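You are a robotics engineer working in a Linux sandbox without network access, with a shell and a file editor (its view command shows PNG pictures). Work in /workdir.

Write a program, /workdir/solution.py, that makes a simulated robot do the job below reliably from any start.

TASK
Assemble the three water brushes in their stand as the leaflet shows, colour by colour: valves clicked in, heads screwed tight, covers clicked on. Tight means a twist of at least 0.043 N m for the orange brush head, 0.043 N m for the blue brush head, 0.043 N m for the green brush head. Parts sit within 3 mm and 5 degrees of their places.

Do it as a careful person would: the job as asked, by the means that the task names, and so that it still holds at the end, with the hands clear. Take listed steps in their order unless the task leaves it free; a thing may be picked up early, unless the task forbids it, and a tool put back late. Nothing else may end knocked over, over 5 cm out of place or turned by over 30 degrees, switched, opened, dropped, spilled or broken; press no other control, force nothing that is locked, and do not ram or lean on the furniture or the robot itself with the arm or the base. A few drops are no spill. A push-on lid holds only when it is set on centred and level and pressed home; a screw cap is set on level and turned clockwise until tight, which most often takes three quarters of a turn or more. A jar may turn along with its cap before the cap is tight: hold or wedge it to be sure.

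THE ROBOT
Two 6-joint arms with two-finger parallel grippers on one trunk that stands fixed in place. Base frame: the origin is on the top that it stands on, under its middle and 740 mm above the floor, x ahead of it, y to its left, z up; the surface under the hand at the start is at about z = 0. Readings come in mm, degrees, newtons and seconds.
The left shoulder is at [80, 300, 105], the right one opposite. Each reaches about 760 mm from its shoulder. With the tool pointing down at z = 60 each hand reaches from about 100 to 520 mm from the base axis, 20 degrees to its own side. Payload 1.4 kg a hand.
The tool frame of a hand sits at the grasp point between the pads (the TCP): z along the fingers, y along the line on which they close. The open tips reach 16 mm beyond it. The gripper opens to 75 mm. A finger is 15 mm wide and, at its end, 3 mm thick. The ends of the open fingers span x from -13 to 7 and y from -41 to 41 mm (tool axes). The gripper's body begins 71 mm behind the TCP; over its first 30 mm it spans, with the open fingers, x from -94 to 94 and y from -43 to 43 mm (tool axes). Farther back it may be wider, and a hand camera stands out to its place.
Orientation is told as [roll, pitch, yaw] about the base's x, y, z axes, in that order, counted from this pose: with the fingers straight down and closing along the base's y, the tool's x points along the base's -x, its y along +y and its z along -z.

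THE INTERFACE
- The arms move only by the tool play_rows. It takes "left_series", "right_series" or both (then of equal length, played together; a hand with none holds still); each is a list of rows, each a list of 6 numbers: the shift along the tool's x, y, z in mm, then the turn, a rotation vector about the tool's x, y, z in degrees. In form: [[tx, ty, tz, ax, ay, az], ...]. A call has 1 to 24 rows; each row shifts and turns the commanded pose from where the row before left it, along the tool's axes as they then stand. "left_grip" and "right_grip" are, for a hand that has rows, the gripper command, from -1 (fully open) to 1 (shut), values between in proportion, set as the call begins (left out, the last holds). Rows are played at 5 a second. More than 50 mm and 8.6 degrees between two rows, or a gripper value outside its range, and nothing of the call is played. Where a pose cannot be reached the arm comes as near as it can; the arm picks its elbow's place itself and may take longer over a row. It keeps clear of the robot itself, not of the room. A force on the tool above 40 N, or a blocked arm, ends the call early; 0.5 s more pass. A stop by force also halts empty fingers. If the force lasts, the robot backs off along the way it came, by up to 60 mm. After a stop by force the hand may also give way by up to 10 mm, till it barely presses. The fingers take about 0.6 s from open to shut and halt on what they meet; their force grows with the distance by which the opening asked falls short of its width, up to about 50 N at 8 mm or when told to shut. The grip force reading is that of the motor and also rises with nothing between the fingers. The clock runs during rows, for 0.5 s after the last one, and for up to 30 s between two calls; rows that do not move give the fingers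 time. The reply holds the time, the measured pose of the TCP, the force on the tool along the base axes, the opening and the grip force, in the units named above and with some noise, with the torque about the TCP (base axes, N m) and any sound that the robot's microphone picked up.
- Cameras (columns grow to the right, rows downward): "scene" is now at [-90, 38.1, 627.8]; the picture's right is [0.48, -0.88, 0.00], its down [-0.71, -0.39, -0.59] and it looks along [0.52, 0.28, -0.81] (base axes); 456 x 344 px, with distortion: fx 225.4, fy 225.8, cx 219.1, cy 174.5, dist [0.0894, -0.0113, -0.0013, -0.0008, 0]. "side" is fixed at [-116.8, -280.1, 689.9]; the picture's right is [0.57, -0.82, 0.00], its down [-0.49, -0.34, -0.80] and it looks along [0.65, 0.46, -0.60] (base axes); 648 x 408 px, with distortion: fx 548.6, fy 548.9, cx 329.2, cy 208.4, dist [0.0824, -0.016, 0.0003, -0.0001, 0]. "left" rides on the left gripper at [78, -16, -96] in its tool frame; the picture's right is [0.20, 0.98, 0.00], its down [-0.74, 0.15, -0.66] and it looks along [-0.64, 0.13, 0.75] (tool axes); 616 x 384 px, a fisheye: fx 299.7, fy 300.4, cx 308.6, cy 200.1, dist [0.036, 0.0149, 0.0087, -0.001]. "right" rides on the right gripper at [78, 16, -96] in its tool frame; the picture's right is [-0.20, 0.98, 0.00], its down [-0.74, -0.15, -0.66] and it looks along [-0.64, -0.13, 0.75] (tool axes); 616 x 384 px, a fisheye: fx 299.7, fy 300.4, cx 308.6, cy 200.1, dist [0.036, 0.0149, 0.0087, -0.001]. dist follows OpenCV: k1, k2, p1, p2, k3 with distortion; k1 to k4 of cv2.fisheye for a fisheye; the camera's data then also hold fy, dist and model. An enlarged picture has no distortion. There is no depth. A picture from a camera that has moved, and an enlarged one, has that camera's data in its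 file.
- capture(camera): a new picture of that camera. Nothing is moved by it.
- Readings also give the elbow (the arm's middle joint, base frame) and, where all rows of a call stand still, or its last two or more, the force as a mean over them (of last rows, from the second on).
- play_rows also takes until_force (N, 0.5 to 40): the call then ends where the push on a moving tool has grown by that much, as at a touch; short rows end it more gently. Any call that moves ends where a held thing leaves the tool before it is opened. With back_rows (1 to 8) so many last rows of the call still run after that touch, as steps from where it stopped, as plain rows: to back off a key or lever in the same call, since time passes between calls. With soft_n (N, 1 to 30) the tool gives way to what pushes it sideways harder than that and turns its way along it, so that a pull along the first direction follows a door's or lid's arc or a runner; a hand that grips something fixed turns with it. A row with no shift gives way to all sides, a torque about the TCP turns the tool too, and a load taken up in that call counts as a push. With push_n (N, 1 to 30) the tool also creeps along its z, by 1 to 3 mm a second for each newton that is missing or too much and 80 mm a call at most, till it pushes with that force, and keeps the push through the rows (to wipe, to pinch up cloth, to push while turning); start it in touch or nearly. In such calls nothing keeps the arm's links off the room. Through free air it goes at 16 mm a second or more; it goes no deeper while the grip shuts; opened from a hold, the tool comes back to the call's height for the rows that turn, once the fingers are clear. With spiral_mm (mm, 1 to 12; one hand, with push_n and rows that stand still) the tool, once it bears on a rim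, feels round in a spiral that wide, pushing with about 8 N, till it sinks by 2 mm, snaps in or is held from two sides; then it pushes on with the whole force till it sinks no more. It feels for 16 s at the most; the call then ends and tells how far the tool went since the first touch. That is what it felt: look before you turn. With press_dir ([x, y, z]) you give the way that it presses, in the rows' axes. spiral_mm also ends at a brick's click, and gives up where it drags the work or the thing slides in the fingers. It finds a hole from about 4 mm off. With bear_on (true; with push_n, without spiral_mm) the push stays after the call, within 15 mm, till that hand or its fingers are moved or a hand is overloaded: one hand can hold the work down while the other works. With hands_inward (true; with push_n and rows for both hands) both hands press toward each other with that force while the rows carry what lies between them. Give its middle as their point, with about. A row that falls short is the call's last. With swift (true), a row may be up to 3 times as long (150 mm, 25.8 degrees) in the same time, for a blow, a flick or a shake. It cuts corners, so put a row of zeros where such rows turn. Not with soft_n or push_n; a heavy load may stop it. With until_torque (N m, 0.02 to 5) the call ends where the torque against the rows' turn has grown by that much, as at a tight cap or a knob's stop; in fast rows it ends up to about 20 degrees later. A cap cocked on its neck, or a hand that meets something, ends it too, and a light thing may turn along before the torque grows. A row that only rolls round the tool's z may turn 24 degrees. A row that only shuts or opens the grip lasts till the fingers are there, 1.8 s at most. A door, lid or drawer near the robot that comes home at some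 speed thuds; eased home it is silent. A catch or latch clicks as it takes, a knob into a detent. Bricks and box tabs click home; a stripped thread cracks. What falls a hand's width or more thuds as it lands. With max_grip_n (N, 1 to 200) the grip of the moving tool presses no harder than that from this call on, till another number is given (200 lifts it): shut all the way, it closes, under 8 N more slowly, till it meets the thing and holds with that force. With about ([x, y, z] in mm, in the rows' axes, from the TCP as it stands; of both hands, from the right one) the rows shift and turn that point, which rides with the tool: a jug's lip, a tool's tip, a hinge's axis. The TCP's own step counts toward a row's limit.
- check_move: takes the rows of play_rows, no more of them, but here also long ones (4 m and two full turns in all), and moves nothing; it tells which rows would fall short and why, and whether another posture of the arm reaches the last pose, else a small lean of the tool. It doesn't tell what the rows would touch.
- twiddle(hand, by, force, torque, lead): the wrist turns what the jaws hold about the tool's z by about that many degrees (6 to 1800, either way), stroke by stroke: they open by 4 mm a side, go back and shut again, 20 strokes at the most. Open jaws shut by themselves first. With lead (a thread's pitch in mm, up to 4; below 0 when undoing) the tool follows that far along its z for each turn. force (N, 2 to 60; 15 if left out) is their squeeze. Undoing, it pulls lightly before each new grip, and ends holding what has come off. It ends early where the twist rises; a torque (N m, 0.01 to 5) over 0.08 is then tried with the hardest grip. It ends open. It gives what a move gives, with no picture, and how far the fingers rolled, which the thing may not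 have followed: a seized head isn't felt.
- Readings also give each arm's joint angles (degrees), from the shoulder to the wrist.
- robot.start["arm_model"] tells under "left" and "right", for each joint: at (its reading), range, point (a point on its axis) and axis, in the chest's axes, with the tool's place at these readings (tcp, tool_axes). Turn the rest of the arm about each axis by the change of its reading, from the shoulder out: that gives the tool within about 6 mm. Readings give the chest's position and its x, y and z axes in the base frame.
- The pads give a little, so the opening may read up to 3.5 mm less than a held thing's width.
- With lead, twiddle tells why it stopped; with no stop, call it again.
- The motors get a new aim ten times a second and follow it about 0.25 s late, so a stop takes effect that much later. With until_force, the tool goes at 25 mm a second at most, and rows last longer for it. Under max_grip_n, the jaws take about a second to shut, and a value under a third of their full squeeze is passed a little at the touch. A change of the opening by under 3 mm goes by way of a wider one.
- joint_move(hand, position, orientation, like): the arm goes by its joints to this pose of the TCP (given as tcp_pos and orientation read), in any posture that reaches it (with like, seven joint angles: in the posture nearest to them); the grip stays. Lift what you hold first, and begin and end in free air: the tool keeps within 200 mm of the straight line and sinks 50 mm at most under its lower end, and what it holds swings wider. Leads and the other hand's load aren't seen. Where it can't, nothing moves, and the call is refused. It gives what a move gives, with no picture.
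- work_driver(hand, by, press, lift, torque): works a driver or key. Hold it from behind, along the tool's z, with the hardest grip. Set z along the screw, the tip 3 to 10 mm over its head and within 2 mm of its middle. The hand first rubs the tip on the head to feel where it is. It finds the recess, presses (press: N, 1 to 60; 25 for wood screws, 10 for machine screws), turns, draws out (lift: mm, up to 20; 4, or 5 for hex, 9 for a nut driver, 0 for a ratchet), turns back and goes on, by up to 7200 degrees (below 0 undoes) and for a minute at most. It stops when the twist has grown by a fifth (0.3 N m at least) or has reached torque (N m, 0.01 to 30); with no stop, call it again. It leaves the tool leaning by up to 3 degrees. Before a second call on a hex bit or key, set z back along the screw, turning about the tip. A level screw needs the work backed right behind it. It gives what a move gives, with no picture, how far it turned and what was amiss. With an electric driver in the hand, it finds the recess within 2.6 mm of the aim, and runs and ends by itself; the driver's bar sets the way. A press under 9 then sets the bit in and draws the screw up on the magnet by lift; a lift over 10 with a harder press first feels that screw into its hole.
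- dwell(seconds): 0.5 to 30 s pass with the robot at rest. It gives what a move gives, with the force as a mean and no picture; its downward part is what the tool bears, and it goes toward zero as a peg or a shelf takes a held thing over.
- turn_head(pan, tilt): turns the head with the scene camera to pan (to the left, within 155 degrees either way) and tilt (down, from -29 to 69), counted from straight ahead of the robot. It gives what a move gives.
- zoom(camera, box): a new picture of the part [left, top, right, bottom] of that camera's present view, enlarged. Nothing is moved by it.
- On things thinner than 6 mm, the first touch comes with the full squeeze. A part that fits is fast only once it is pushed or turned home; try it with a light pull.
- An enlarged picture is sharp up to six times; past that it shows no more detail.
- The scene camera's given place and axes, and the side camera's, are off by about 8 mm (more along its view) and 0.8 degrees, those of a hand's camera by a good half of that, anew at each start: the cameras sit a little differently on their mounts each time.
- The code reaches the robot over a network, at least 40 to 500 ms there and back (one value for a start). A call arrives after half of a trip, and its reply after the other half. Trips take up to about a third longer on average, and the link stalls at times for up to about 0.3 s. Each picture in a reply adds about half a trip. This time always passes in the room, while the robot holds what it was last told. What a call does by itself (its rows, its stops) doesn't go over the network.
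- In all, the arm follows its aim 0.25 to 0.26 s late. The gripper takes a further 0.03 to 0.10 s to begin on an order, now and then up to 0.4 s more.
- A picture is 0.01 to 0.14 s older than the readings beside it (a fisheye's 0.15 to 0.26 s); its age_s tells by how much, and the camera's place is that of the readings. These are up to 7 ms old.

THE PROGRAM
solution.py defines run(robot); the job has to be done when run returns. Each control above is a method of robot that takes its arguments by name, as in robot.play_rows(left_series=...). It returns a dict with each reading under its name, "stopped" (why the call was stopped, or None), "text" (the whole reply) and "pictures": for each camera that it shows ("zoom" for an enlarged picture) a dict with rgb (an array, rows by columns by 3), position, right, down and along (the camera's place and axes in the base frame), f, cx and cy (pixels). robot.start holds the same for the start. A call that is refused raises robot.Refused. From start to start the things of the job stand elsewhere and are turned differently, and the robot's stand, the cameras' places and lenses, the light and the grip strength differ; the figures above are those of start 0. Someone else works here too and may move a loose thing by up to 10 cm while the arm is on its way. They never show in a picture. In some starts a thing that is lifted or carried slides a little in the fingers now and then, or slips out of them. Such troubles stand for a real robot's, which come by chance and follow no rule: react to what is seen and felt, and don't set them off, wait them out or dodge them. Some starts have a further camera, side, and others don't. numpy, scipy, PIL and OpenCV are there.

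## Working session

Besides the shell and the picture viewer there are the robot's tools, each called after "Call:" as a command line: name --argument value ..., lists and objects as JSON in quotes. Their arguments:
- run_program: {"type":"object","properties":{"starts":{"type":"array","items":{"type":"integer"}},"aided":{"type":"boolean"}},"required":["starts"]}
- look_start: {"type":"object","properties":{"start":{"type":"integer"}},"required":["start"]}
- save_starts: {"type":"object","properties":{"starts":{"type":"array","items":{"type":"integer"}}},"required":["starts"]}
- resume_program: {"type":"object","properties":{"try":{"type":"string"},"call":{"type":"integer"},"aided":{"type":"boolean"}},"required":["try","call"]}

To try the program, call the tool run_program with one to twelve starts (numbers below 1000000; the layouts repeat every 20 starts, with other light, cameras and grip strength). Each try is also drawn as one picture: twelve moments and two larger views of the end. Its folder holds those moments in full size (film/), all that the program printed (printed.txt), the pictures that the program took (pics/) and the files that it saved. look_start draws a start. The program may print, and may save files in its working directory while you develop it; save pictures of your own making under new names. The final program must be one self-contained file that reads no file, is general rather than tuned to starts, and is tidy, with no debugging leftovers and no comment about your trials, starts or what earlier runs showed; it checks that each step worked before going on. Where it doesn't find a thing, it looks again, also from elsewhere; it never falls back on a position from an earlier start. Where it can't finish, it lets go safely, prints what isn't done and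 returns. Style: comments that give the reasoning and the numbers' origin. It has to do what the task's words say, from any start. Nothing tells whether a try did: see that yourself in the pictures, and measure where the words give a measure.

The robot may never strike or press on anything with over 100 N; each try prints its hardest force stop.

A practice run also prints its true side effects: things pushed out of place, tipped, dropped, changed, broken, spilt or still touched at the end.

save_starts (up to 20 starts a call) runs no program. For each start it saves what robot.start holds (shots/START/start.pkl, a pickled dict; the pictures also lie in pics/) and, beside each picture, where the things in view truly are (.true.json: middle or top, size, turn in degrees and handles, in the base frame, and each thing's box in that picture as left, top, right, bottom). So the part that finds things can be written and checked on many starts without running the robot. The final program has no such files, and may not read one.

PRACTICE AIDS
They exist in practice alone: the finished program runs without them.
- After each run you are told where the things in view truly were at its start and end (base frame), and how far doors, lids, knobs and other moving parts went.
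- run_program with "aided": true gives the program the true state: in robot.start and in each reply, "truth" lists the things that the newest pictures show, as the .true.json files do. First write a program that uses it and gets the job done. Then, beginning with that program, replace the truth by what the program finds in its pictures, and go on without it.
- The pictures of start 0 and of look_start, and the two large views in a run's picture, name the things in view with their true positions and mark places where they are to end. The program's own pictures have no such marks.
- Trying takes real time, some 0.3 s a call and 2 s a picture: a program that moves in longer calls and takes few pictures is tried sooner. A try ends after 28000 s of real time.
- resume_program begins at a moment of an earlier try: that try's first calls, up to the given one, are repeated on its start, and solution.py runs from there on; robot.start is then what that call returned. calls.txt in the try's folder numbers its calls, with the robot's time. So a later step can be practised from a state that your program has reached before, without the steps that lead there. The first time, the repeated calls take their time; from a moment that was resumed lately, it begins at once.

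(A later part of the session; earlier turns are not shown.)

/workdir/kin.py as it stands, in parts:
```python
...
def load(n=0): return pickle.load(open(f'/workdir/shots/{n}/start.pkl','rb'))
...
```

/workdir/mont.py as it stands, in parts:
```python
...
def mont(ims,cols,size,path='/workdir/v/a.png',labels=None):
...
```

View /workdir/v/a.png

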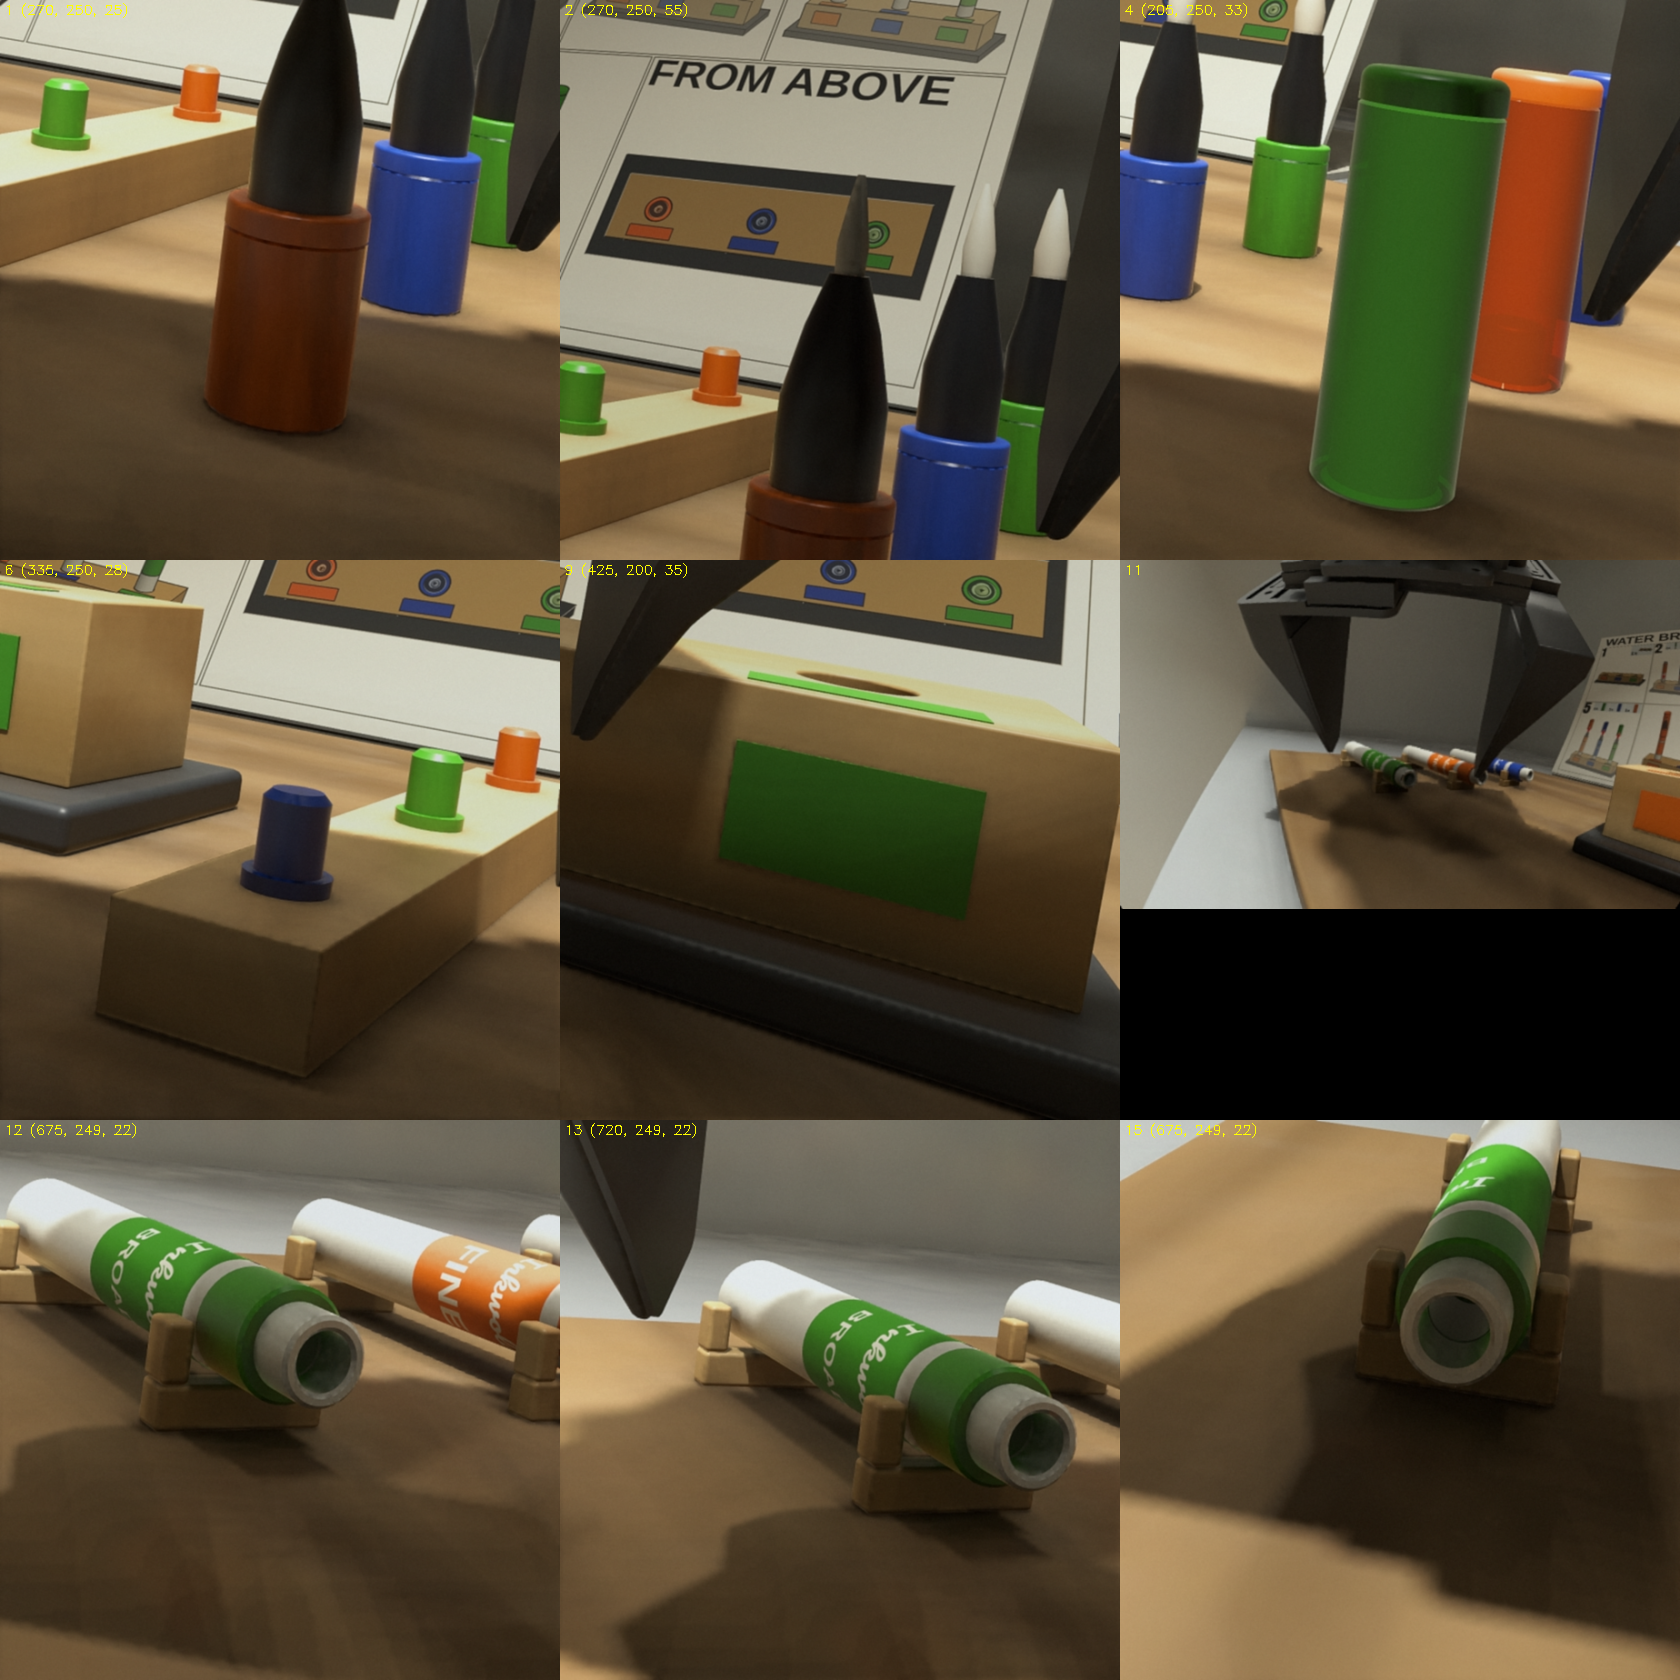

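```bash
mkdir -p /workdir/src; cd /workdir; cat > src/a_geom.py <<'E'
import itertools

import cv2
import numpy as np
from scipy.optimize import least_squares
from scipy.spatial.transform import Rotation

UP = np.array([0.0, 0.0, 1.0])
TOOL_DOWN = np.diag([-1.0, 1.0, -1.0])  # the tool's axes at roll = pitch = yaw = 0


class Trouble(Exception):
    """A step did not work; the message says what was seen or felt."""


def unit(v):
    v = np.asarray(v, float)
    return v / (np.linalg.norm(v, axis=-1, keepdims=True) + 1e-12)


def turn(degrees):
    """Rotation matrix of a rotation vector."""
    return cv2.Rodrigues(np.radians(np.asarray(degrees, float)))[0]


def turn_of(matrix):
    """Rotation vector of a rotation matrix, in degrees."""
    return Rotation.from_matrix(matrix).as_rotvec(degrees=True)


def angle(a, b):
    return np.degrees(np.arccos(np.clip(unit(a) @ unit(b), -1, 1)))


def frame(position, axes=np.eye(3)):
    pose = np.eye(4)
    pose[:3, :3], pose[:3, 3] = axes, position
    return pose


def place(pose, points):
    return np.asarray(points, float) @ pose[:3, :3].T + pose[:3, 3]


def shifted(pose, by):
    return frame(pose[:3, 3] + by, pose[:3, :3])


def nudged(pose, step):
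    """The pose shifted by step[:3] and turned about its own origin by step[3:], in outer axes."""
    return frame(pose[:3, 3] + step[:3], turn(step[3:]) @ pose[:3, :3])


def gap(goal, pose):
    """The step that nudges pose on to goal."""
    return np.r_[goal[:3, 3] - pose[:3, 3], turn_of(goal[:3, :3] @ pose[:3, :3].T)]


def tool_axes(heading, pitch, roll=0.0):
    """Fingers towards heading and pitch degrees below level; the camera is beneath at roll 0."""
    return turn([0, 0, heading]) @ turn([0, pitch - 90, 0]) @ TOOL_DOWN @ turn([0, 0, roll])


def along(position, axis):
    """A pose whose z is the given axis: all that a round part needs."""
    z = unit(axis)
    x = unit(np.cross(np.eye(3)[np.argmin(abs(z))], z))
    return frame(position, np.c_[x, np.cross(z, x), z])


inverse = np.linalg.inv


E
cat > src/b_arm.py <<'E'
# ---------------------------------------------------------------- the arm and its errors

JOINTS = [0, 1, 3, 4, 5, 6]  # of the seven readings the third stands for no joint


class Arm:
    """The left arm as its motors read it, and as it truly stands.

    The difference is a fixed offset in each joint, sag in shoulder and elbow, and the
    camera's seat on its mount. Places are given in the frame of this corrected arm.
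    """

    # What is expected of those errors before any picture is taken: joint offsets (degrees; the
    # first is only a choice of frame, the wrist's make up the 2 to 6 of the data sheet), sag
    # (degrees per N m), the camera's shift (mm) and turn (degrees).
    ERROR_MEAN = np.r_[np.zeros(6), 0.0, 0.3, np.zeros(6)]
    ERROR_SPREAD = np.r_[0.01, 0.6, 0.6, 5, 5, 5, 0.1, 0.12, 4, 4, 4, 0.5, 0.5, 0.5]

    def __init__(self, start):
        model, chest = start["arm_model"]["left"], np.array(start["chest position"])
        self.zero = np.array(model["at"])[JOINTS]
        self.low, self.high = np.array(model["range"])[JOINTS].T
        self.points = np.array(model["point"])[JOINTS] + chest
        self.axes = unit(np.array(model["axis"])[JOINTS])
        axes = Rotation.from_matrix(np.array(model["tool_axes"]).T).as_matrix()
        self.tool = frame(np.array(model["tcp"]) + chest, axes)
        self.mount = inverse(read_pose(start)) @ camera_pose(start["pictures"]["left"])
        self.errors = self.ERROR_MEAN.copy()

    def chain(self, q):
        """The tool's pose, and a point on and the axis of each joint."""
        axes, shift, points, joint_axes = np.eye(3), np.zeros(3), [], []
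        for point, axis, by in zip(self.points, self.axes, q - self.zero):
            points.append(axes @ point + shift)
            joint_axes.append(axes @ axis)
            axes = axes @ turn(axis * by)
            shift = points[-1] - axes @ point
        return frame(shift, axes) @ self.tool, np.array(points), np.array(joint_axes)

    def bent(self, q, errors=None):
        """True joint angles for read ones. The links' masses (kg) are guesses that the sag scales."""
        errors = self.errors if errors is None else errors
        tool, points, axes = self.chain(q)
        middles = np.vstack([(points[1:4] + points[2:5]) / 2, points[5], place(tool, [-40, 0, -90])])
        weights = 9.81e-3 * np.array([1.2, 1.0, 0.45, 0.4, 0.7])
        true = q + errors[:6]
        for j in (1, 2):
            moment = weights[j - 1:] @ (middles[j - 1:] - points[j])
            true[j] += errors[5 + j] * (moment[0] * axes[j, 1] - moment[1] * axes[j, 0])
        return true

    def true_pose(self, q, errors=None):
        return self.chain(self.bent(q, errors))[0]

    def camera(self, errors=None):
        """The camera's pose in the tool frame."""
        return nudged(self.mount, (self.errors if errors is None else errors)[8:])

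    def solve(self, pose, q):
        """Joint angles, near q, at which the chain has this pose; None if it gets no nearer."""
        lever = np.array([1, 1, 1, 3.5, 3.5, 3.5])  # a degree weighs as much as at 200 mm
        for _ in range(40):
            tool, points, axes = self.chain(q)
            miss = gap(pose, tool) * lever
            if miss @ miss < 1e-4:
                return q
            slope = np.c_[np.radians(np.cross(axes, tool[:3, 3] - points)), 3.5 * axes]
            step = np.linalg.solve(slope @ slope.T + 0.003 * np.eye(6), slope @ miss)
            q = np.clip(q + step * min(1, 25 / abs(step).max()), self.low - 12, self.high + 12)
        return None

    def reach(self, pose, q):
        """Read joint angles that truly put the tool there, or None."""
        true = self.solve(pose, q)
        if true is None:
            return None
        q = true - self.errors[:6]
        return q + true - self.bent(q)

    def slack(self, q):
        """Degrees to the nearest joint stop; the elbow is straight at 14 degrees."""
        return min((q - self.low).min(), (self.high - q).min(), q[2] + self.errors[2] - 16)


def read_pose(reply):
    axes = Rotation.from_euler("xyz", reply["left_orientation"], degrees=True).as_matrix()
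    return frame(reply["left_tcp_pos"], axes @ TOOL_DOWN)


def camera_pose(picture):
    axes = np.c_[picture["right"], picture["down"], picture["along"]]
    return frame(picture["position"], Rotation.from_matrix(axes).as_matrix())


E
cat > src/c_view.py <<'E'
# ---------------------------------------------------------------- pictures and edges

def finger_corners(opening, side):
    """One finger in the tool frame: a plate that widens and thickens towards its root."""
    return np.array([[x, side * (opening / 2 + y), z] for x, y, z in (
        (7, 0, 16), (7, 3, 16), (-3, 0, 16), (-3, 3, 16), (7, 8, -15), (-50, 0, -38),
        (7, 2, -60), (7, 26, -45), (7, 26, -60), (-94, 2, -55), (-94, 26, -55))], float)


class View:
    """A picture of the hand camera, and where that camera truly stood."""

    def __init__(self, picture, arm, q, opening):
        self.rgb = picture["rgb"]
        self.size = np.array(self.rgb.shape[1::-1])
        self.focal = np.array([picture["f"], picture.get("fy", picture["f"])])
        self.centre = np.array([picture["cx"], picture["cy"]])
        self.fisheye = picture["dist"] if picture.get("model") == "fisheye" else None
        # The camera's place is told with more digits than the tool's, so the angles come from it.
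        exact = arm.solve(camera_pose(picture) @ inverse(arm.mount), q)
        self.q = q if exact is None else exact
        self.opening = opening
        self.locate(arm)
        self.pixels = cv2.GaussianBlur(self.rgb.astype(np.float32), (0, 0), 0.7)
        self.hand = np.zeros(self.rgb.shape[:2], np.uint8)
        palm = [[x, y, z] for x, z in ((7, -60), (-94, -60), (7, -90)) for y in (-65, 0, 65)]
        for corners in (finger_corners(opening, -1), finger_corners(opening, 1), palm):
            outline = np.clip(self.project(place(self.tool, corners)), -2e4, 2e4)
            cv2.fillConvexPoly(self.hand, cv2.convexHull(outline.astype(np.int32)), 1)
        margin = 2 * int(self.focal[0] / 125) + 3  # about 1 mm at the fingers
        self.hand = cv2.dilate(self.hand, np.ones((margin, margin), np.uint8))

    def locate(self, arm):
        self.tool = arm.true_pose(self.q)
        self.pose = self.tool @ arm.camera()

    @property
    def eye(self):
        return self.pose[:3, 3]

    def project(self, points):
        p = (np.asarray(points, float) - self.eye) @ self.pose[:3, :3]
        if self.fisheye is None:
            return p[..., :2] / np.maximum(p[..., 2:], 1.0) * self.focal + self.centre
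        radius = np.hypot(p[..., :1], p[..., 1:2]) + 1e-9
        return p[..., :2] / radius * self.warp(np.arctan2(radius, p[..., 2:])) * self.focal + self.centre

    def warp(self, theta):
        return theta * np.polyval(np.r_[self.fisheye[::-1], 1.0], theta * theta)

    def ray(self, pixel):
        p = (np.asarray(pixel, float) - self.centre) / self.focal
        if self.fisheye is not None:
            thetas, radius = np.linspace(0, 1.45, 300), np.linalg.norm(p) + 1e-9
            p = p / radius * np.tan(np.interp(radius, self.warp(thetas), thetas))
        return self.pose[:3, :3] @ unit(np.r_[p, 1.0])

    def on_level(self, pixel, height):
        ray = self.ray(pixel)
        return self.eye + ray * (height - self.eye[2]) / min(ray[2], -1e-3)

    def shows(self, points):
        """Which points lie in the picture and are not behind the hand."""
        uv = self.project(points)
        inside = ((uv > 3) & (uv < self.size - 4)).all(-1)
        return inside & (self.sample(self.hand, uv) == 0)

    def sample(self, image, uv):
        uv = np.clip(np.rint(uv), 0, self.size - 1).astype(int)
        return image[uv[..., 1], uv[..., 0]]

    def trace(self, points, tangents):
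        """Where edge points appear, and the edges' normals there."""
        uv = self.project(points)
        way = unit(self.project(points + 0.1 * tangents) - uv)
        return uv, np.c_[-way[:, 1], way[:, 0]]

    def best_shift(self, uv, normals, reach):
        """The shift of a whole outline, within reach pixels, that lays most of it on edges."""
        stride = max(1, int(reach / 12))
        tones = cv2.GaussianBlur(shade_blind(self.pixels), (0, 0), 0.5 + 0.5 * stride)
        gx, gy = cv2.Sobel(tones, -1, 1, 0), cv2.Sobel(tones, -1, 0, 1)
        # Edge directions as doubled angles, so that dark-to-light and light-to-dark agree.
        field = np.dstack([(gx * gx - gy * gy).sum(2), 2 * (gx * gy).sum(2)])
        field /= np.linalg.norm(field, axis=2, keepdims=True) + 0.04
        field[self.hand > 0] = 0
        doubled = np.c_[normals[:, 0] ** 2 - normals[:, 1] ** 2, 2 * normals.prod(1)]
        steps = np.arange(-reach, reach + 1, stride)
        shifts = np.array(list(itertools.product(steps, steps)))
        match = (self.sample(field, uv + shifts[:, None]) * doubled).sum(2)
        score = (np.maximum(match, 0) ** 2).mean(1) * (1 - 0.1 * (shifts ** 2).sum(1) / reach ** 2)
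        return shifts[score.argmax()], score.max()

    def edges(self, uv, normals, reach):
        """For each point the distance along its normal to an edge, and whether that is a clear one."""
        steps = np.arange(-reach - 1, reach + 1.01, 0.5)
        profile = 0
        for aside in (-2, -1, 0, 1, 2):  # five lines side by side average the grain out
            at = (uv + aside * normals[:, ::-1] * [1, -1])[:, None] + steps[:, None] * normals[:, None]
            profile = profile + cv2.remap(self.pixels, at.astype(np.float32), None, cv2.INTER_CUBIC,
                                          borderMode=cv2.BORDER_REPLICATE) / 5
        tones, steps = shade_blind(profile), steps[2:-2]
        contrast = np.linalg.norm(tones[:, 3:-1] - tones[:, 1:-3], axis=2)
        # The edge is chosen by contrast but placed by plain slope, which favours neither side.
        slope = np.linalg.norm(profile[:, 2:] - profile[:, :-2], axis=2)
        peak = (slope[:, 1:-1] >= slope[:, :-2]) & (slope[:, 1:-1] >= slope[:, 2:])
        best = np.argmax(peak * np.sqrt(contrast) * np.exp(-(steps / reach) ** 2), axis=1)
        row = np.arange(len(uv))
        before, top, after = (slope[row, best + k] for k in range(3))
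        distance = steps[best] + 0.25 * (before - after) / np.minimum(before - 2 * top + after, -1e-6)
        return distance, peak[row, best] & (contrast[row, best] > 0.012)


def shade_blind(pixels):
    """Log colours with brightness halved: shadows and highlights then count for less than hue."""
    tones = np.log(np.maximum(pixels, 0) + 20)
    return tones - 0.5 * tones.mean(-1, keepdims=True)


class Fit:
    """A shape's pose, found by pulling its outline on to the edges in one or more views.

    spread is the covariance of the guess (a step as in nudged). Results: pose, its covariance
    spread, and support, the share of the outline in view that lies on an edge.
    """

    def __init__(self, views, shape, guess, spread, reach, hidden=None):
        self.views, self.shape, self.hidden = views, shape, hidden
        self.pose, self.spread, self.support, self.seen = guess, spread, 0.0, 0
        root = np.linalg.cholesky(spread + 1e-9 * np.eye(6))
        distance = np.linalg.norm(guess[:3, 3] - views[0].eye)
        reach = int(np.clip(reach * views[0].focal[0] / distance, 3, 60))  # from mm to pixels
        state = np.zeros(6)
        for window in (None, 6, 4, 3, 2, 2):
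            rows = [self.measure(view, guess, root, state, window, reach) for view in views]
            slope, miss, clear = (np.concatenate(column) for column in zip(*rows))
            self.seen = len(miss)
            if clear.sum() < 12:
                self.support = 0.0
                return
            step, scale = np.zeros(6), (window or 6) / 4
            for _ in range(5):
                # Neighbouring points err alike, so each counts as good to a pixel only.
                weight = clear / (1 + ((miss - slope @ step) / scale) ** 2)
                normal = slope.T @ (weight[:, None] * slope) + np.eye(6)
                step = np.linalg.solve(normal, slope.T @ (weight * miss) - state)
            state = state + step
            self.pose = nudged(guess, root @ state)
            self.support = np.mean(clear & (abs(miss - slope @ step) < 1.0))
        self.spread = root @ inverse(normal) @ root.T

    def measure(self, view, guess, root, state, window, reach):
        points, tangents, visible = self.shape.outline(self.pose, view.eye)
        visible = visible & view.shows(points)
        if self.hidden is not None:
            visible &= ~self.hidden(points, view.eye)
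        if visible.sum() < 6:
            return np.zeros((0, 6)), np.zeros(0), np.zeros(0, bool)
        points = points[visible]
        uv, normals = view.trace(points, tangents[visible])
        arms = points - self.pose[:3, 3]
        moves = [0.1 * axis for axis in np.eye(3)] + [np.radians(0.1) * np.cross(axis, arms) for axis in np.eye(3)]
        slope = np.stack([((view.project(points + move) - uv) * normals).sum(1) for move in moves], 1) * 10 @ root
        if window is None:
            return slope, normals @ view.best_shift(uv, normals, reach)[0], np.ones(len(uv), bool)
        return (slope,) + view.edges(uv, normals, window)


def spread_of(mm, degrees):
    return np.diag(np.r_[np.ones(3) * mm, np.ones(3) * degrees] ** 2)


E
cat > src/d_shapes.py <<'E'
# ---------------------------------------------------------------- the kit's shapes
# All sizes are in mm and were measured in enlarged pictures of the kit.

COLOURS = ("orange", "blue", "green")


class Stand:
    """A wooden block on a black plate. Its frame: middle of the top, y towards the labels."""

    LENGTH, WIDTH, BLOCK, HEIGHT, PITCH, HOLE, LABEL = 184.0, 44.0, 34.0, 40.0, 65.0, 7.6, 15.5
    PLATE = (200.0, 70.0)
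    HOLES = np.array([[-PITCH, 0, 0], [0, 0, 0], [PITCH, 0, 0]])

    def __init__(self):
        edges = [self.rectangle([0, 0, 0], self.LENGTH, self.WIDTH, 3, False),
                 self.rectangle([0, 0, -self.BLOCK], self.LENGTH, self.WIDTH, 4, True)]
        around = np.linspace(0, 2 * np.pi, 24, endpoint=False)
        radial = np.c_[np.cos(around), np.sin(around), 0 * around]
        for hole in self.HOLES:
            edges.append(np.c_[hole + self.HOLE * radial, np.cross(UP, radial), 0 * radial + UP])
            edges.append(self.rectangle(hole + [0, self.LABEL, 0.2], 28, 8, 2.5, False))
        self.points, self.tangents, self.faces = np.split(np.vstack(edges), 3, axis=1)

    @staticmethod
    def rectangle(middle, length, width, spacing, on_walls):
        rows = []
        for way, out, size, depth in (([1, 0, 0], [0, 1, 0], length, width), ([0, 1, 0], [1, 0, 0], width, length)):
            for side in (np.array(out), -np.array(out)):
                for s in np.linspace(-1, 1, int(size / spacing)) * (size / 2 - 1.5):
                    rows.append(np.r_[middle + side * depth / 2 + s * np.array(way), way, side if on_walls else UP])
        return np.array(rows)

    def outline(self, pose, eye):
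        points, axes = place(pose, self.points), pose[:3, :3]
        return points, self.tangents @ axes.T, (unit(eye - points) * (self.faces @ axes.T)).sum(1) > 0.12


class Round:
    """A turned part. Its frame: middle of the end that goes down, z up along its axis.

    sides are (from, to, radius, radius) pieces of its wall. rings are (height, radius) edges
    round it; the ones in mouths are openings in its top.
    """

    def __init__(self, sides, rings, mouths=()):
        self.sides = np.array(sides, float)
        self.length, self.radius = self.sides[:, 1].max(), self.sides[:, 2:].max()
        self.flanks = np.array([[a + s * (b - a), ra + s * (rb - ra), (rb - ra) / (b - a), side]
                                for a, b, ra, rb in sides for side in (-1, 1) if b - a > 1.5
                                for s in (np.arange(int((b - a) / 0.8)) + 1) / (int((b - a) / 0.8) + 1)])
        self.rings = np.array([[h, r, t, (h, r) in mouths] for h, r in list(rings) + list(mouths)
                               for t in np.linspace(0, 2 * np.pi, int(8 * r), endpoint=False)])

    def outline(self, pose, eye):
        eye = place(inverse(pose), eye)
        bearing, off_axis = np.arctan2(eye[1], eye[0]), np.hypot(eye[0], eye[1]) + 1e-6
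        h, r, taper, side = self.flanks.T
        grazing = (r + taper * (eye[2] - h)) / off_axis
        t = bearing + side * np.arccos(np.clip(grazing, -1, 1))
        flank = np.c_[r * np.cos(t), r * np.sin(t), h], unit(np.c_[taper * np.cos(t), taper * np.sin(t), 1 + 0 * t])
        h, r, t, mouth = self.rings.T
        ring = np.c_[r * np.cos(t), r * np.sin(t), h], np.c_[-np.sin(t), np.cos(t), 0 * t]
        points, tangents = np.vstack([flank[0], ring[0]]), np.vstack([flank[1], ring[1]])
        visible = ~self.blocks(points, eye, -0.08)
        visible[:len(grazing)] &= abs(grazing) < 0.9
        visible[len(grazing):] &= (mouth == 0) | (eye[2] > h + 0.2 * off_axis)
        return place(pose, points), tangents @ pose[:3, :3].T, visible

    def blocks(self, points, eye, margin):
        """Whether the part stands between points and eye, all in the part's own frame."""
        way = eye - points
        way[:, 2] += 1e-6
        nearest = -(points[:, :2] * way[:, :2]).sum(1) / ((way[:, :2] ** 2).sum(1) + 1e-9)
        blocked = np.zeros(len(points), bool)
        for a, b, ra, rb in self.sides:
            ends = np.sort([(h - points[:, 2]) / way[:, 2] for h in (a - margin, b + margin)], axis=0)
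            ends = np.clip(ends, 0, 1)
            at = points + np.clip(nearest, *ends)[:, None] * way
            inside = np.hypot(at[:, 0], at[:, 1]) < np.interp(at[:, 2], [a, b], [ra, rb]) + margin
            blocked |= inside & (ends[1] > ends[0])
        return blocked


STAND = Stand()
BARREL = Round([(0, 84, 7, 7), (84, 96, 7.5, 7.5), (96, 104, 5.5, 5.5)],
               [(0, 7), (44, 7), (80, 7), (84, 7.5), (96, 7.5), (96, 5.5), (104, 5.5)], [(104, 3.8)])
VALVE = Round([(0, 12, 3.5, 3.5), (12, 14, 5.4, 5.4), (14, 23, 4, 4), (23, 24, 4, 3)],
              [(0, 3.5), (12, 5.4), (14, 5.4), (23, 4), (24, 3)])
HEAD = Round([(0, 23, 8, 8), (23, 33, 6.1, 6.1), (33, 48, 6.1, 2.3)], [(0, 8), (23, 8), (23, 6.1), (48, 2.3)])
COVER = Round([(0, 48, 8.5, 8.5)], [(0, 8.5), (44, 8.5), (48, 8.5)])


E
cat > src/e_calib.py <<'E'
# ---------------------------------------------------------------- calibration on the stand

def calibrate(arm, sightings, stand):
    """Sets the arm's errors so that all sightings of the stand agree, and gives the stand's pose.

    A sighting is (read joint angles, the camera's pose, a Fit of the stand from there).
    """
    measured = []
    for q, camera, fit in sightings:
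        # Play in the joints moves the camera by about 0.5 mm and 0.12 degrees from pose to pose.
        lever = np.eye(6)
        lever[:3, 3:] = np.radians(np.cross(np.eye(3), fit.pose[:3, 3] - camera[:3, 3]).T)
        spread = fit.spread + lever @ spread_of(0.5, 0.12) @ lever.T
        measured.append((q, camera, fit.pose, inverse(np.linalg.cholesky(spread))))

    def misses(x):
        errors, pose = x[:14], nudged(stand, np.r_[x[14:17], 0, 0, x[17]])
        rows = [weight @ gap(camera @ inverse(arm.true_pose(q, errors) @ arm.camera(errors)) @ pose, seen)
                for q, camera, seen, weight in measured]
        return np.concatenate(rows + [(errors - arm.ERROR_MEAN) / arm.ERROR_SPREAD, x[14:] / 30])

    best = least_squares(misses, np.r_[arm.errors, np.zeros(4)], loss="soft_l1", f_scale=2.0, max_nfev=15)
    arm.errors = best.x[:14]
    return nudged(stand, np.r_[best.x[14:17], 0, 0, best.x[17]]), best.fun[:6 * len(measured)]


E
cat > dev.py <<'E'
"offline helpers"
import glob,pickle,numpy as np,cv2
np.set_printoptions(precision=2,suppress=True,linewidth=200)
for f in sorted(glob.glob('/workdir/src/[a-y]_*.py')): exec(compile(open(f).read(),f,'exec'))
from kin import load
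from mont import mont,rundir
def oldview(c,arm): return View(c,arm,np.array(c['r']['left_joint angles'])[JOINTS],c['r']['left_opening'])
def draw(v,items,scale=1,hidden=None,mask=False):
    im=np.ascontiguousarray(v.rgb[:,:,::-1])
    if mask: im=im.copy(); im[cv2.morphologyEx(v.hand,cv2.MORPH_GRADIENT,np.ones((3,3)))>0]=(255,255,0)
    im=cv2.resize(im,None,fx=scale,fy=scale,interpolation=cv2.INTER_CUBIC)
    for k,(sh,pose) in enumerate(items):
        P,T,ok=sh.outline(pose,v.eye); ok=ok&v.shows(P)
        if hidden: ok&=~hidden(P,v.eye)
        for u in v.project(P[ok]): cv2.circle(im,tuple(np.round(((u+.5)*scale-.5)*16).astype(int)),14,[(255,0,255),(0,255,255),(0,0,255)][k%3],-1,cv2.LINE_AA,4)
    return np.ascontiguousarray(im[::-1,::-1])
E
cat > t2.py <<'E'
from dev import *
import time
for st in (0,1,9,16):
    L=[c for c in pickle.load(open(f'runs/009_start{st}/log.pkl','rb')) if c['tag']=='pose']
    arm=Arm(load(st)); stand=frame([485,180,49]); S=[]; t=time.time(); ims=[]
    for i,c in enumerate(L[:12]):
        v=oldview(c,arm)
        f=Fit([v],STAND,stand,spread_of(15,6) if i<3 else spread_of(4,2),35 if i<2 else 12)
        if f.support<.7: f=Fit([v],STAND,f.pose,spread_of(15,6),8)
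        if f.support>.6:
            S.append((v.q,v.pose,f)); stand,r=calibrate(arm,S,stand)
        print(i,f.seen,round(f.support,2),arm.errors,stand[:3,3],r.std().round(2))
        ims.append(draw(v,[(STAND,f.pose)],mask=True))
    print(time.time()-t)
    if st==9: mont(ims,3,(616,384))
E
python3 t2.py
```

```text
0 317 0.96 [ 0.   -0.02 -0.02 -0.35  1.07 -1.14 -0.    0.29 -0.02 -0.07 -0.19 -0.01 -0.01  0.01] [489.68 184.25  39.7 ] 0.03
1 352 0.99 [ 0.   -0.35 -0.12  0.83  1.95 -1.3  -0.08  0.28  6.96  3.34 -3.67  0.08  0.14 -0.11] [478.43 194.46  39.63] 0.41
2 363 0.97 [-0.   -0.57 -0.09 -0.07  0.83 -2.1  -0.01  0.27  3.96  4.02 -2.45 -0.05  1.04 -0.12] [483.47 186.77  38.24] 1.04
3 317 0.97 [-0.   -0.81 -0.32  0.3   0.55 -1.99  0.03  0.23  3.07  2.8  -3.87 -0.29  1.24 -0.08] [482.75 185.21  41.44] 1.19
4 335 0.98 [-0.   -0.5  -0.33  0.03  0.47 -3.06  0.02  0.23  1.11  2.84 -6.32  0.2   1.16 -0.06] [484.71 182.04  43.77] 1.26
5 317 0.97 [-0.   -0.5  -0.3  -0.04  0.49 -3.24  0.01  0.23  0.41  2.91 -6.87  0.28  1.15 -0.06] [485.06 181.25  44.98] 1.24
6 352 0.97 [-0.   -0.77 -0.53  0.75  0.54 -2.82  0.04  0.21  0.44  1.81 -9.79  0.19  0.78 -0.03] [481.73 182.12  49.97] 1.37
7 289 0.98 [  0.    -0.76  -0.58   0.77   0.64  -2.82   0.05   0.21   0.41   1.9  -10.35   0.26   0.91  -0.04] [481.89 182.34  49.85] 1.45
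8 296 1.0 [-0.   -0.47 -0.71  0.54  0.53 -2.79  0.04  0.23  0.75  1.79 -9.03  0.19  0.79 -0.03] [483.04 181.57  48.11] 1.51
9 317 0.97 [ 0.   -0.46 -0.66  0.58  0.51 -2.75  0.03  0.22  0.91  1.67 -9.    0.19  0.68 -0.03] [482.63 181.71  48.48] 1.52
10 306 1.0 [-0.   -0.35 -0.65  0.71  0.48 -2.77  0.02  0.2   1.12  1.53 -8.35  0.18  0.58 -0.03] [482.66 181.61  48.59] 1.53
11 363 0.9 [ 0.   -0.32 -0.96  1.15  0.35 -2.74  0.02  0.2   1.48  1.77 -8.23  0.12  0.32 -0.04] [481.89 181.9   49.9 ] 1.58
3.554441452026367
0 317 0.96 [-0.    0.03  0.02  1.76 -0.51 -0.07  0.    0.3  -0.16 -0.02 -0.01 -0.    0.02  0.  ] [477.69 180.99  44.05] 0.01
1 323 0.95 [ 0.   -0.35 -0.    3.11  0.26  0.09 -0.13  0.31  7.08 -0.45 -3.13  0.1   0.1  -0.01] [465.12 186.62  43.66] 0.44
2 363 0.96 [-0.   -0.76  0.03  2.26 -1.13 -0.7  -0.03  0.29  3.75  0.47 -1.59 -0.21  1.15 -0.02] [470.45 178.28  42.09] 1.15
3 317 0.95 [-0.   -0.94 -0.05  2.35 -1.4  -0.72  0.03  0.27  3.98 -0.21 -1.55 -0.49  1.26 -0.  ] [470.27 177.36  41.82] 1.24
4 326 0.96 [-0.   -0.62  0.12  1.59 -1.39 -1.75  0.02  0.32  1.39  0.14 -5.03 -0.04  1.2   0.01] [472.32 175.03  43.  ] 1.32
5 317 0.97 [-0.   -0.59  0.14  1.55 -1.35 -1.95  0.01  0.31  0.94  0.3  -5.3   0.06  1.17  0.01] [472.69 174.4   43.97] 1.3
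6 352 0.96 [ 0.   -0.99 -0.08  2.24 -1.19 -1.45  0.06  0.31  0.64 -0.69 -7.98 -0.05  0.86  0.03] [470.19 176.06  48.92] 1.54
7 235 0.96 [ 0.   -0.99 -0.12  2.22 -1.12 -1.45  0.07  0.3   0.61 -0.66 -8.43 -0.01  0.99  0.03] [470.43 176.11  48.67] 1.59
8 305 0.99 [-0.   -0.62 -0.23  1.99 -1.23 -1.39  0.05  0.31  0.92 -0.76 -7.06 -0.09  0.85  0.03] [471.72 175.4   46.89] 1.67
9 317 0.97 [ 0.   -0.6  -0.19  2.08 -1.24 -1.32  0.04  0.31  1.07 -0.9  -6.96 -0.09  0.71  0.04] [471.23 175.61  47.54] 1.69
10 307 0.98 [-0.   -0.45 -0.24  2.32 -1.26 -1.37  0.02  0.27  1.29 -1.08 -6.12 -0.11  0.6   0.04] [471.24 175.55  48.01] 1.72
11 363 0.86 [ 0.   -0.42 -0.42  2.53 -1.31 -1.31  0.03  0.27  1.4  -0.9  -6.3  -0.12  0.51  0.04] [470.95 175.78  48.75] 1.73
3.7685320377349854
0 363 0.39 [0.  0.  0.  0.  0.  0.  0.  0.3 0.  0.  0.  0.  0.  0. ] [485. 180.  49.] 1.73
1 363 0.54 [0.  0.  0.  0.  0.  0.  0.  0.3 0.  0.  0.  0.  0.  0. ] [485. 180.  49.] 1.73
2 363 0.43 [0.  0.  0.  0.  0.  0.  0.  0.3 0.  0.  0.  0.  0.  0. ] [485. 180.  49.] 1.73
3 363 0.33 [0.  0.  0.  0.  0.  0.  0.  0.3 0.  0.  0.  0.  0.  0. ] [485. 180.  49.] 1.73
4 290 0.4 [0.  0.  0.  0.  0.  0.  0.  0.3 0.  0.  0.  0.  0.  0. ] [485. 180.  49.] 1.73
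5 359 0.42 [0.  0.  0.  0.  0.  0.  0.  0.3 0.  0.  0.  0.  0.  0. ] [485. 180.  49.] 1.73
6 352 0.45 [0.  0.  0.  0.  0.  0.  0.  0.3 0.  0.  0.  0.  0.  0. ] [485. 180.  49.] 1.73
7 290 0.43 [0.  0.  0.  0.  0.  0.  0.  0.3 0.  0.  0.  0.  0.  0. ] [485. 180.  49.] 1.73
8 292 0.35 [0.  0.  0.  0.  0.  0.  0.  0.3 0.  0.  0.  0.  0.  0. ] [485. 180.  49.] 1.73
9 317 0.43 [0.  0.  0.  0.  0.  0.  0.  0.3 0.  0.  0.  0.  0.  0. ] [485. 180.  49.] 1.73
10 306 0.41 [0.  0.  0.  0.  0.  0.  0.  0.3 0.  0.  0.  0.  0.  0. ] [485. 180.  49.] 1.73
11 363 0.58 [0.  0.  0.  0.  0.  0.  0.  0.3 0.  0.  0.  0.  0.  0. ] [485. 180.  49.] 1.73
1.199880599975586
0 310 0.99 [-0.    0.01 -0.02 -0.19 -0.39  0.76  0.    0.3  -0.26  0.05 -0.03  0.    0.01 -0.01] [473.55 176.72  39.87] 0.01
1 356 0.94 [ 0.   -0.17 -0.09  0.92  1.29  2.26 -0.03  0.28 -2.68  3.74  0.85  0.01  0.04 -0.12] [474.76 192.35  40.4 ] 0.42
2 360 0.98 [-0.   -0.9  -0.14  0.46  0.15  1.86  0.01  0.25 -6.7   4.08  3.63 -0.03  1.28 -0.12] [479.   183.97  41.58] 1.1
3 322 0.98 [-0.   -1.09 -0.2   0.36 -0.2   1.73  0.04  0.24 -8.09  3.57  3.08 -0.12  1.59 -0.1 ] [479.78 181.35  42.7 ] 1.19
4 266 0.9 [ -0.    -0.7   -0.17   0.03  -0.16   0.42   0.03   0.23 -10.62   3.59   0.08   0.53   1.63  -0.08] [482.41 178.1   45.21] 1.29
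5 317 0.96 [ -0.    -0.69  -0.16  -0.09  -0.12   0.25   0.02   0.23 -11.11   3.87   0.01   0.67   1.64  -0.08] [483.02 177.42  45.97] 1.31
6 352 0.98 [ -0.    -0.87  -0.38   0.67  -0.06   0.53   0.04   0.22 -10.57   2.77  -2.34   0.63   1.19  -0.06] [479.78 178.24  50.01] 1.72
7 224 0.98 [  0.    -0.92  -0.38   0.59   0.05   0.47   0.06   0.22 -10.63   2.68  -2.72   0.67   1.35  -0.06] [480.04 178.27  49.32] 1.74
8 280 1.0 [ -0.    -0.59  -0.55   0.44  -0.08   0.55   0.05   0.23 -10.27   2.64  -1.47   0.61   1.21  -0.06] [481.25 177.53  47.91] 1.75
9 317 0.97 [ 0.   -0.54 -0.53  0.52 -0.08  0.58  0.04  0.23 -9.96  2.54 -1.33  0.62  1.06 -0.06] [480.81 177.68  48.25] 1.73
10 306 1.0 [-0.   -0.38 -0.56  0.71 -0.09  0.49  0.02  0.2  -9.52  2.36 -0.66  0.62  0.9  -0.05] [480.63 177.68  48.42] 1.73
11 363 0.93 [-0.   -0.19 -0.75  0.97 -0.2   0.52  0.02  0.2  -8.88  2.47 -0.5   0.58  0.62 -0.06] [480.19 177.66  48.52] 1.75
3.44134259223938
```

```bash
cd /workdir; cat > t3.py <<'E'
from dev import *
# fit the stand's sizes with free camera poses
data=[]
for st in (0,1,16):
    L=[c for c in pickle.load(open(f'runs/009_start{st}/log.pkl','rb')) if c['tag']=='pose']
    arm=Arm(load(st)); stand=frame([485,180,49]); S=[]; ims=[]
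    for i,c in enumerate(L):
        v=oldview(c,arm)
        f=Fit([v],STAND,stand,spread_of(15,6) if i<3 else spread_of(4,2),35 if i<2 else 12)
        if f.support>.6:
            S.append((v.q,v.pose,f))
            if i<6: stand,r=calibrate(arm,S,stand)
            P,T,ok=STAND.outline(f.pose,v.eye); ok&=v.shows(P); u,n=v.trace(P[ok],T[ok]); d,cl=v.edges(u,n,3)
            data.append((st,v,f.pose,np.where(ok)[0][cl],(u+d[:,None]*n)[cl],n[cl]))
        if i<6: ims.append(draw(v,[(STAND,f.pose)],scale=2,mask=True))
    if st==0: mont(ims[:4],2,(924,576))
pickle.dump(data,open('/tmp/sd.pkl','wb'))
P0=STAND.points; top=(P0[:,2]==0)&(STAND.faces[:,2]==1); bot=P0[:,2]<-1; lab=P0[:,2]>.1
hole=top&(abs(P0[:,1])<8)&(abs(P0[:,0])<80); rim=top&~hole
near=STAND.HOLES[np.argmin(abs(P0[:,:1]-STAND.HOLES[:,0]),1)]
B=[]
def add(name,mask,d): B.append((name,d*mask[:,None]))
ex,ey=np.eye(3)[:2]
add('L',rim&(abs(P0[:,0])==92),np.sign(P0[:,:1])*ex); add('W',rim&(abs(P0[:,1])==22),np.sign(P0[:,1:2])*ey)
add('Lb',bot&(abs(P0[:,0])==92),np.sign(P0[:,:1])*ex); add('Wb',bot&(abs(P0[:,1])==22),np.sign(P0[:,1:2])*ey); add('zb',bot,UP+0*P0)
add('hr',hole,unit(P0-near)); add('hz',hole,UP+0*P0); add('ly',lab,ey+0*P0); add('lz',lab,UP+0*P0); add('ll',lab&(abs(P0-near)[:,0]==14),np.sign((P0-near)[:,:1])*ex); add('lw',lab&(abs(abs(P0[:,1]-15.5)-4)<.01),np.sign(P0[:,1:2]-15.5)*ey)
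for st in (0,1,16):
    H=0;g=0
    for s,v,pose,idx,tg,n in data:
        if s!=st: continue
        f=lambda x:((v.project(place(nudged(pose,x[:6]),(P0+sum(a*b[1] for a,b in zip(x[6:],B)))[idx]))-tg)*n).sum(1)
        x=np.zeros(6+len(B)); r=f(x); J=np.array([(f(x+.01*e)-r)/.01 for e in np.eye(len(x))]).T
        w=1/(1+(r/1.)**2); A=J.T@(w[:,None]*J); b=J.T@(w*r); K=A[6:,:6]@np.linalg.inv(A[:6,:6])
        H=H+A[6:,6:]-K@A[:6,6:]; g=g+b[6:]-K@b[:6]
    print(st,dict(zip([b[0] for b in B],np.round(-np.linalg.solve(H+np.eye(len(B)),g),2))))
E
python3 t3.py
```

```text
0 {'L': np.float64(0.03), 'W': np.float64(0.06), 'Lb': np.float64(-0.57), 'Wb': np.float64(-0.43), 'zb': np.float64(1.32), 'hr': np.float64(-0.06), 'hz': np.float64(0.1), 'ly': np.float64(-0.1), 'lz': np.float64(0.17), 'll': np.float64(0.02), 'lw': np.float64(-0.06)}
1 {'L': np.float64(0.06), 'W': np.float64(0.11), 'Lb': np.float64(-0.37), 'Wb': np.float64(-0.36), 'zb': np.float64(1.59), 'hr': np.float64(-0.17), 'hz': np.float64(0.11), 'ly': np.float64(-0.12), 'lz': np.float64(0.19), 'll': np.float64(-0.04), 'lw': np.float64(-0.16)}
16 {'L': np.float64(0.11), 'W': np.float64(0.17), 'Lb': np.float64(-0.51), 'Wb': np.float64(-0.63), 'zb': np.float64(0.9), 'hr': np.float64(-0.05), 'hz': np.float64(0.03), 'ly': np.float64(-0.06), 'lz': np.float64(0.1), 'll': np.float64(-0.14), 'lw': np.float64(-0.16)}
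```

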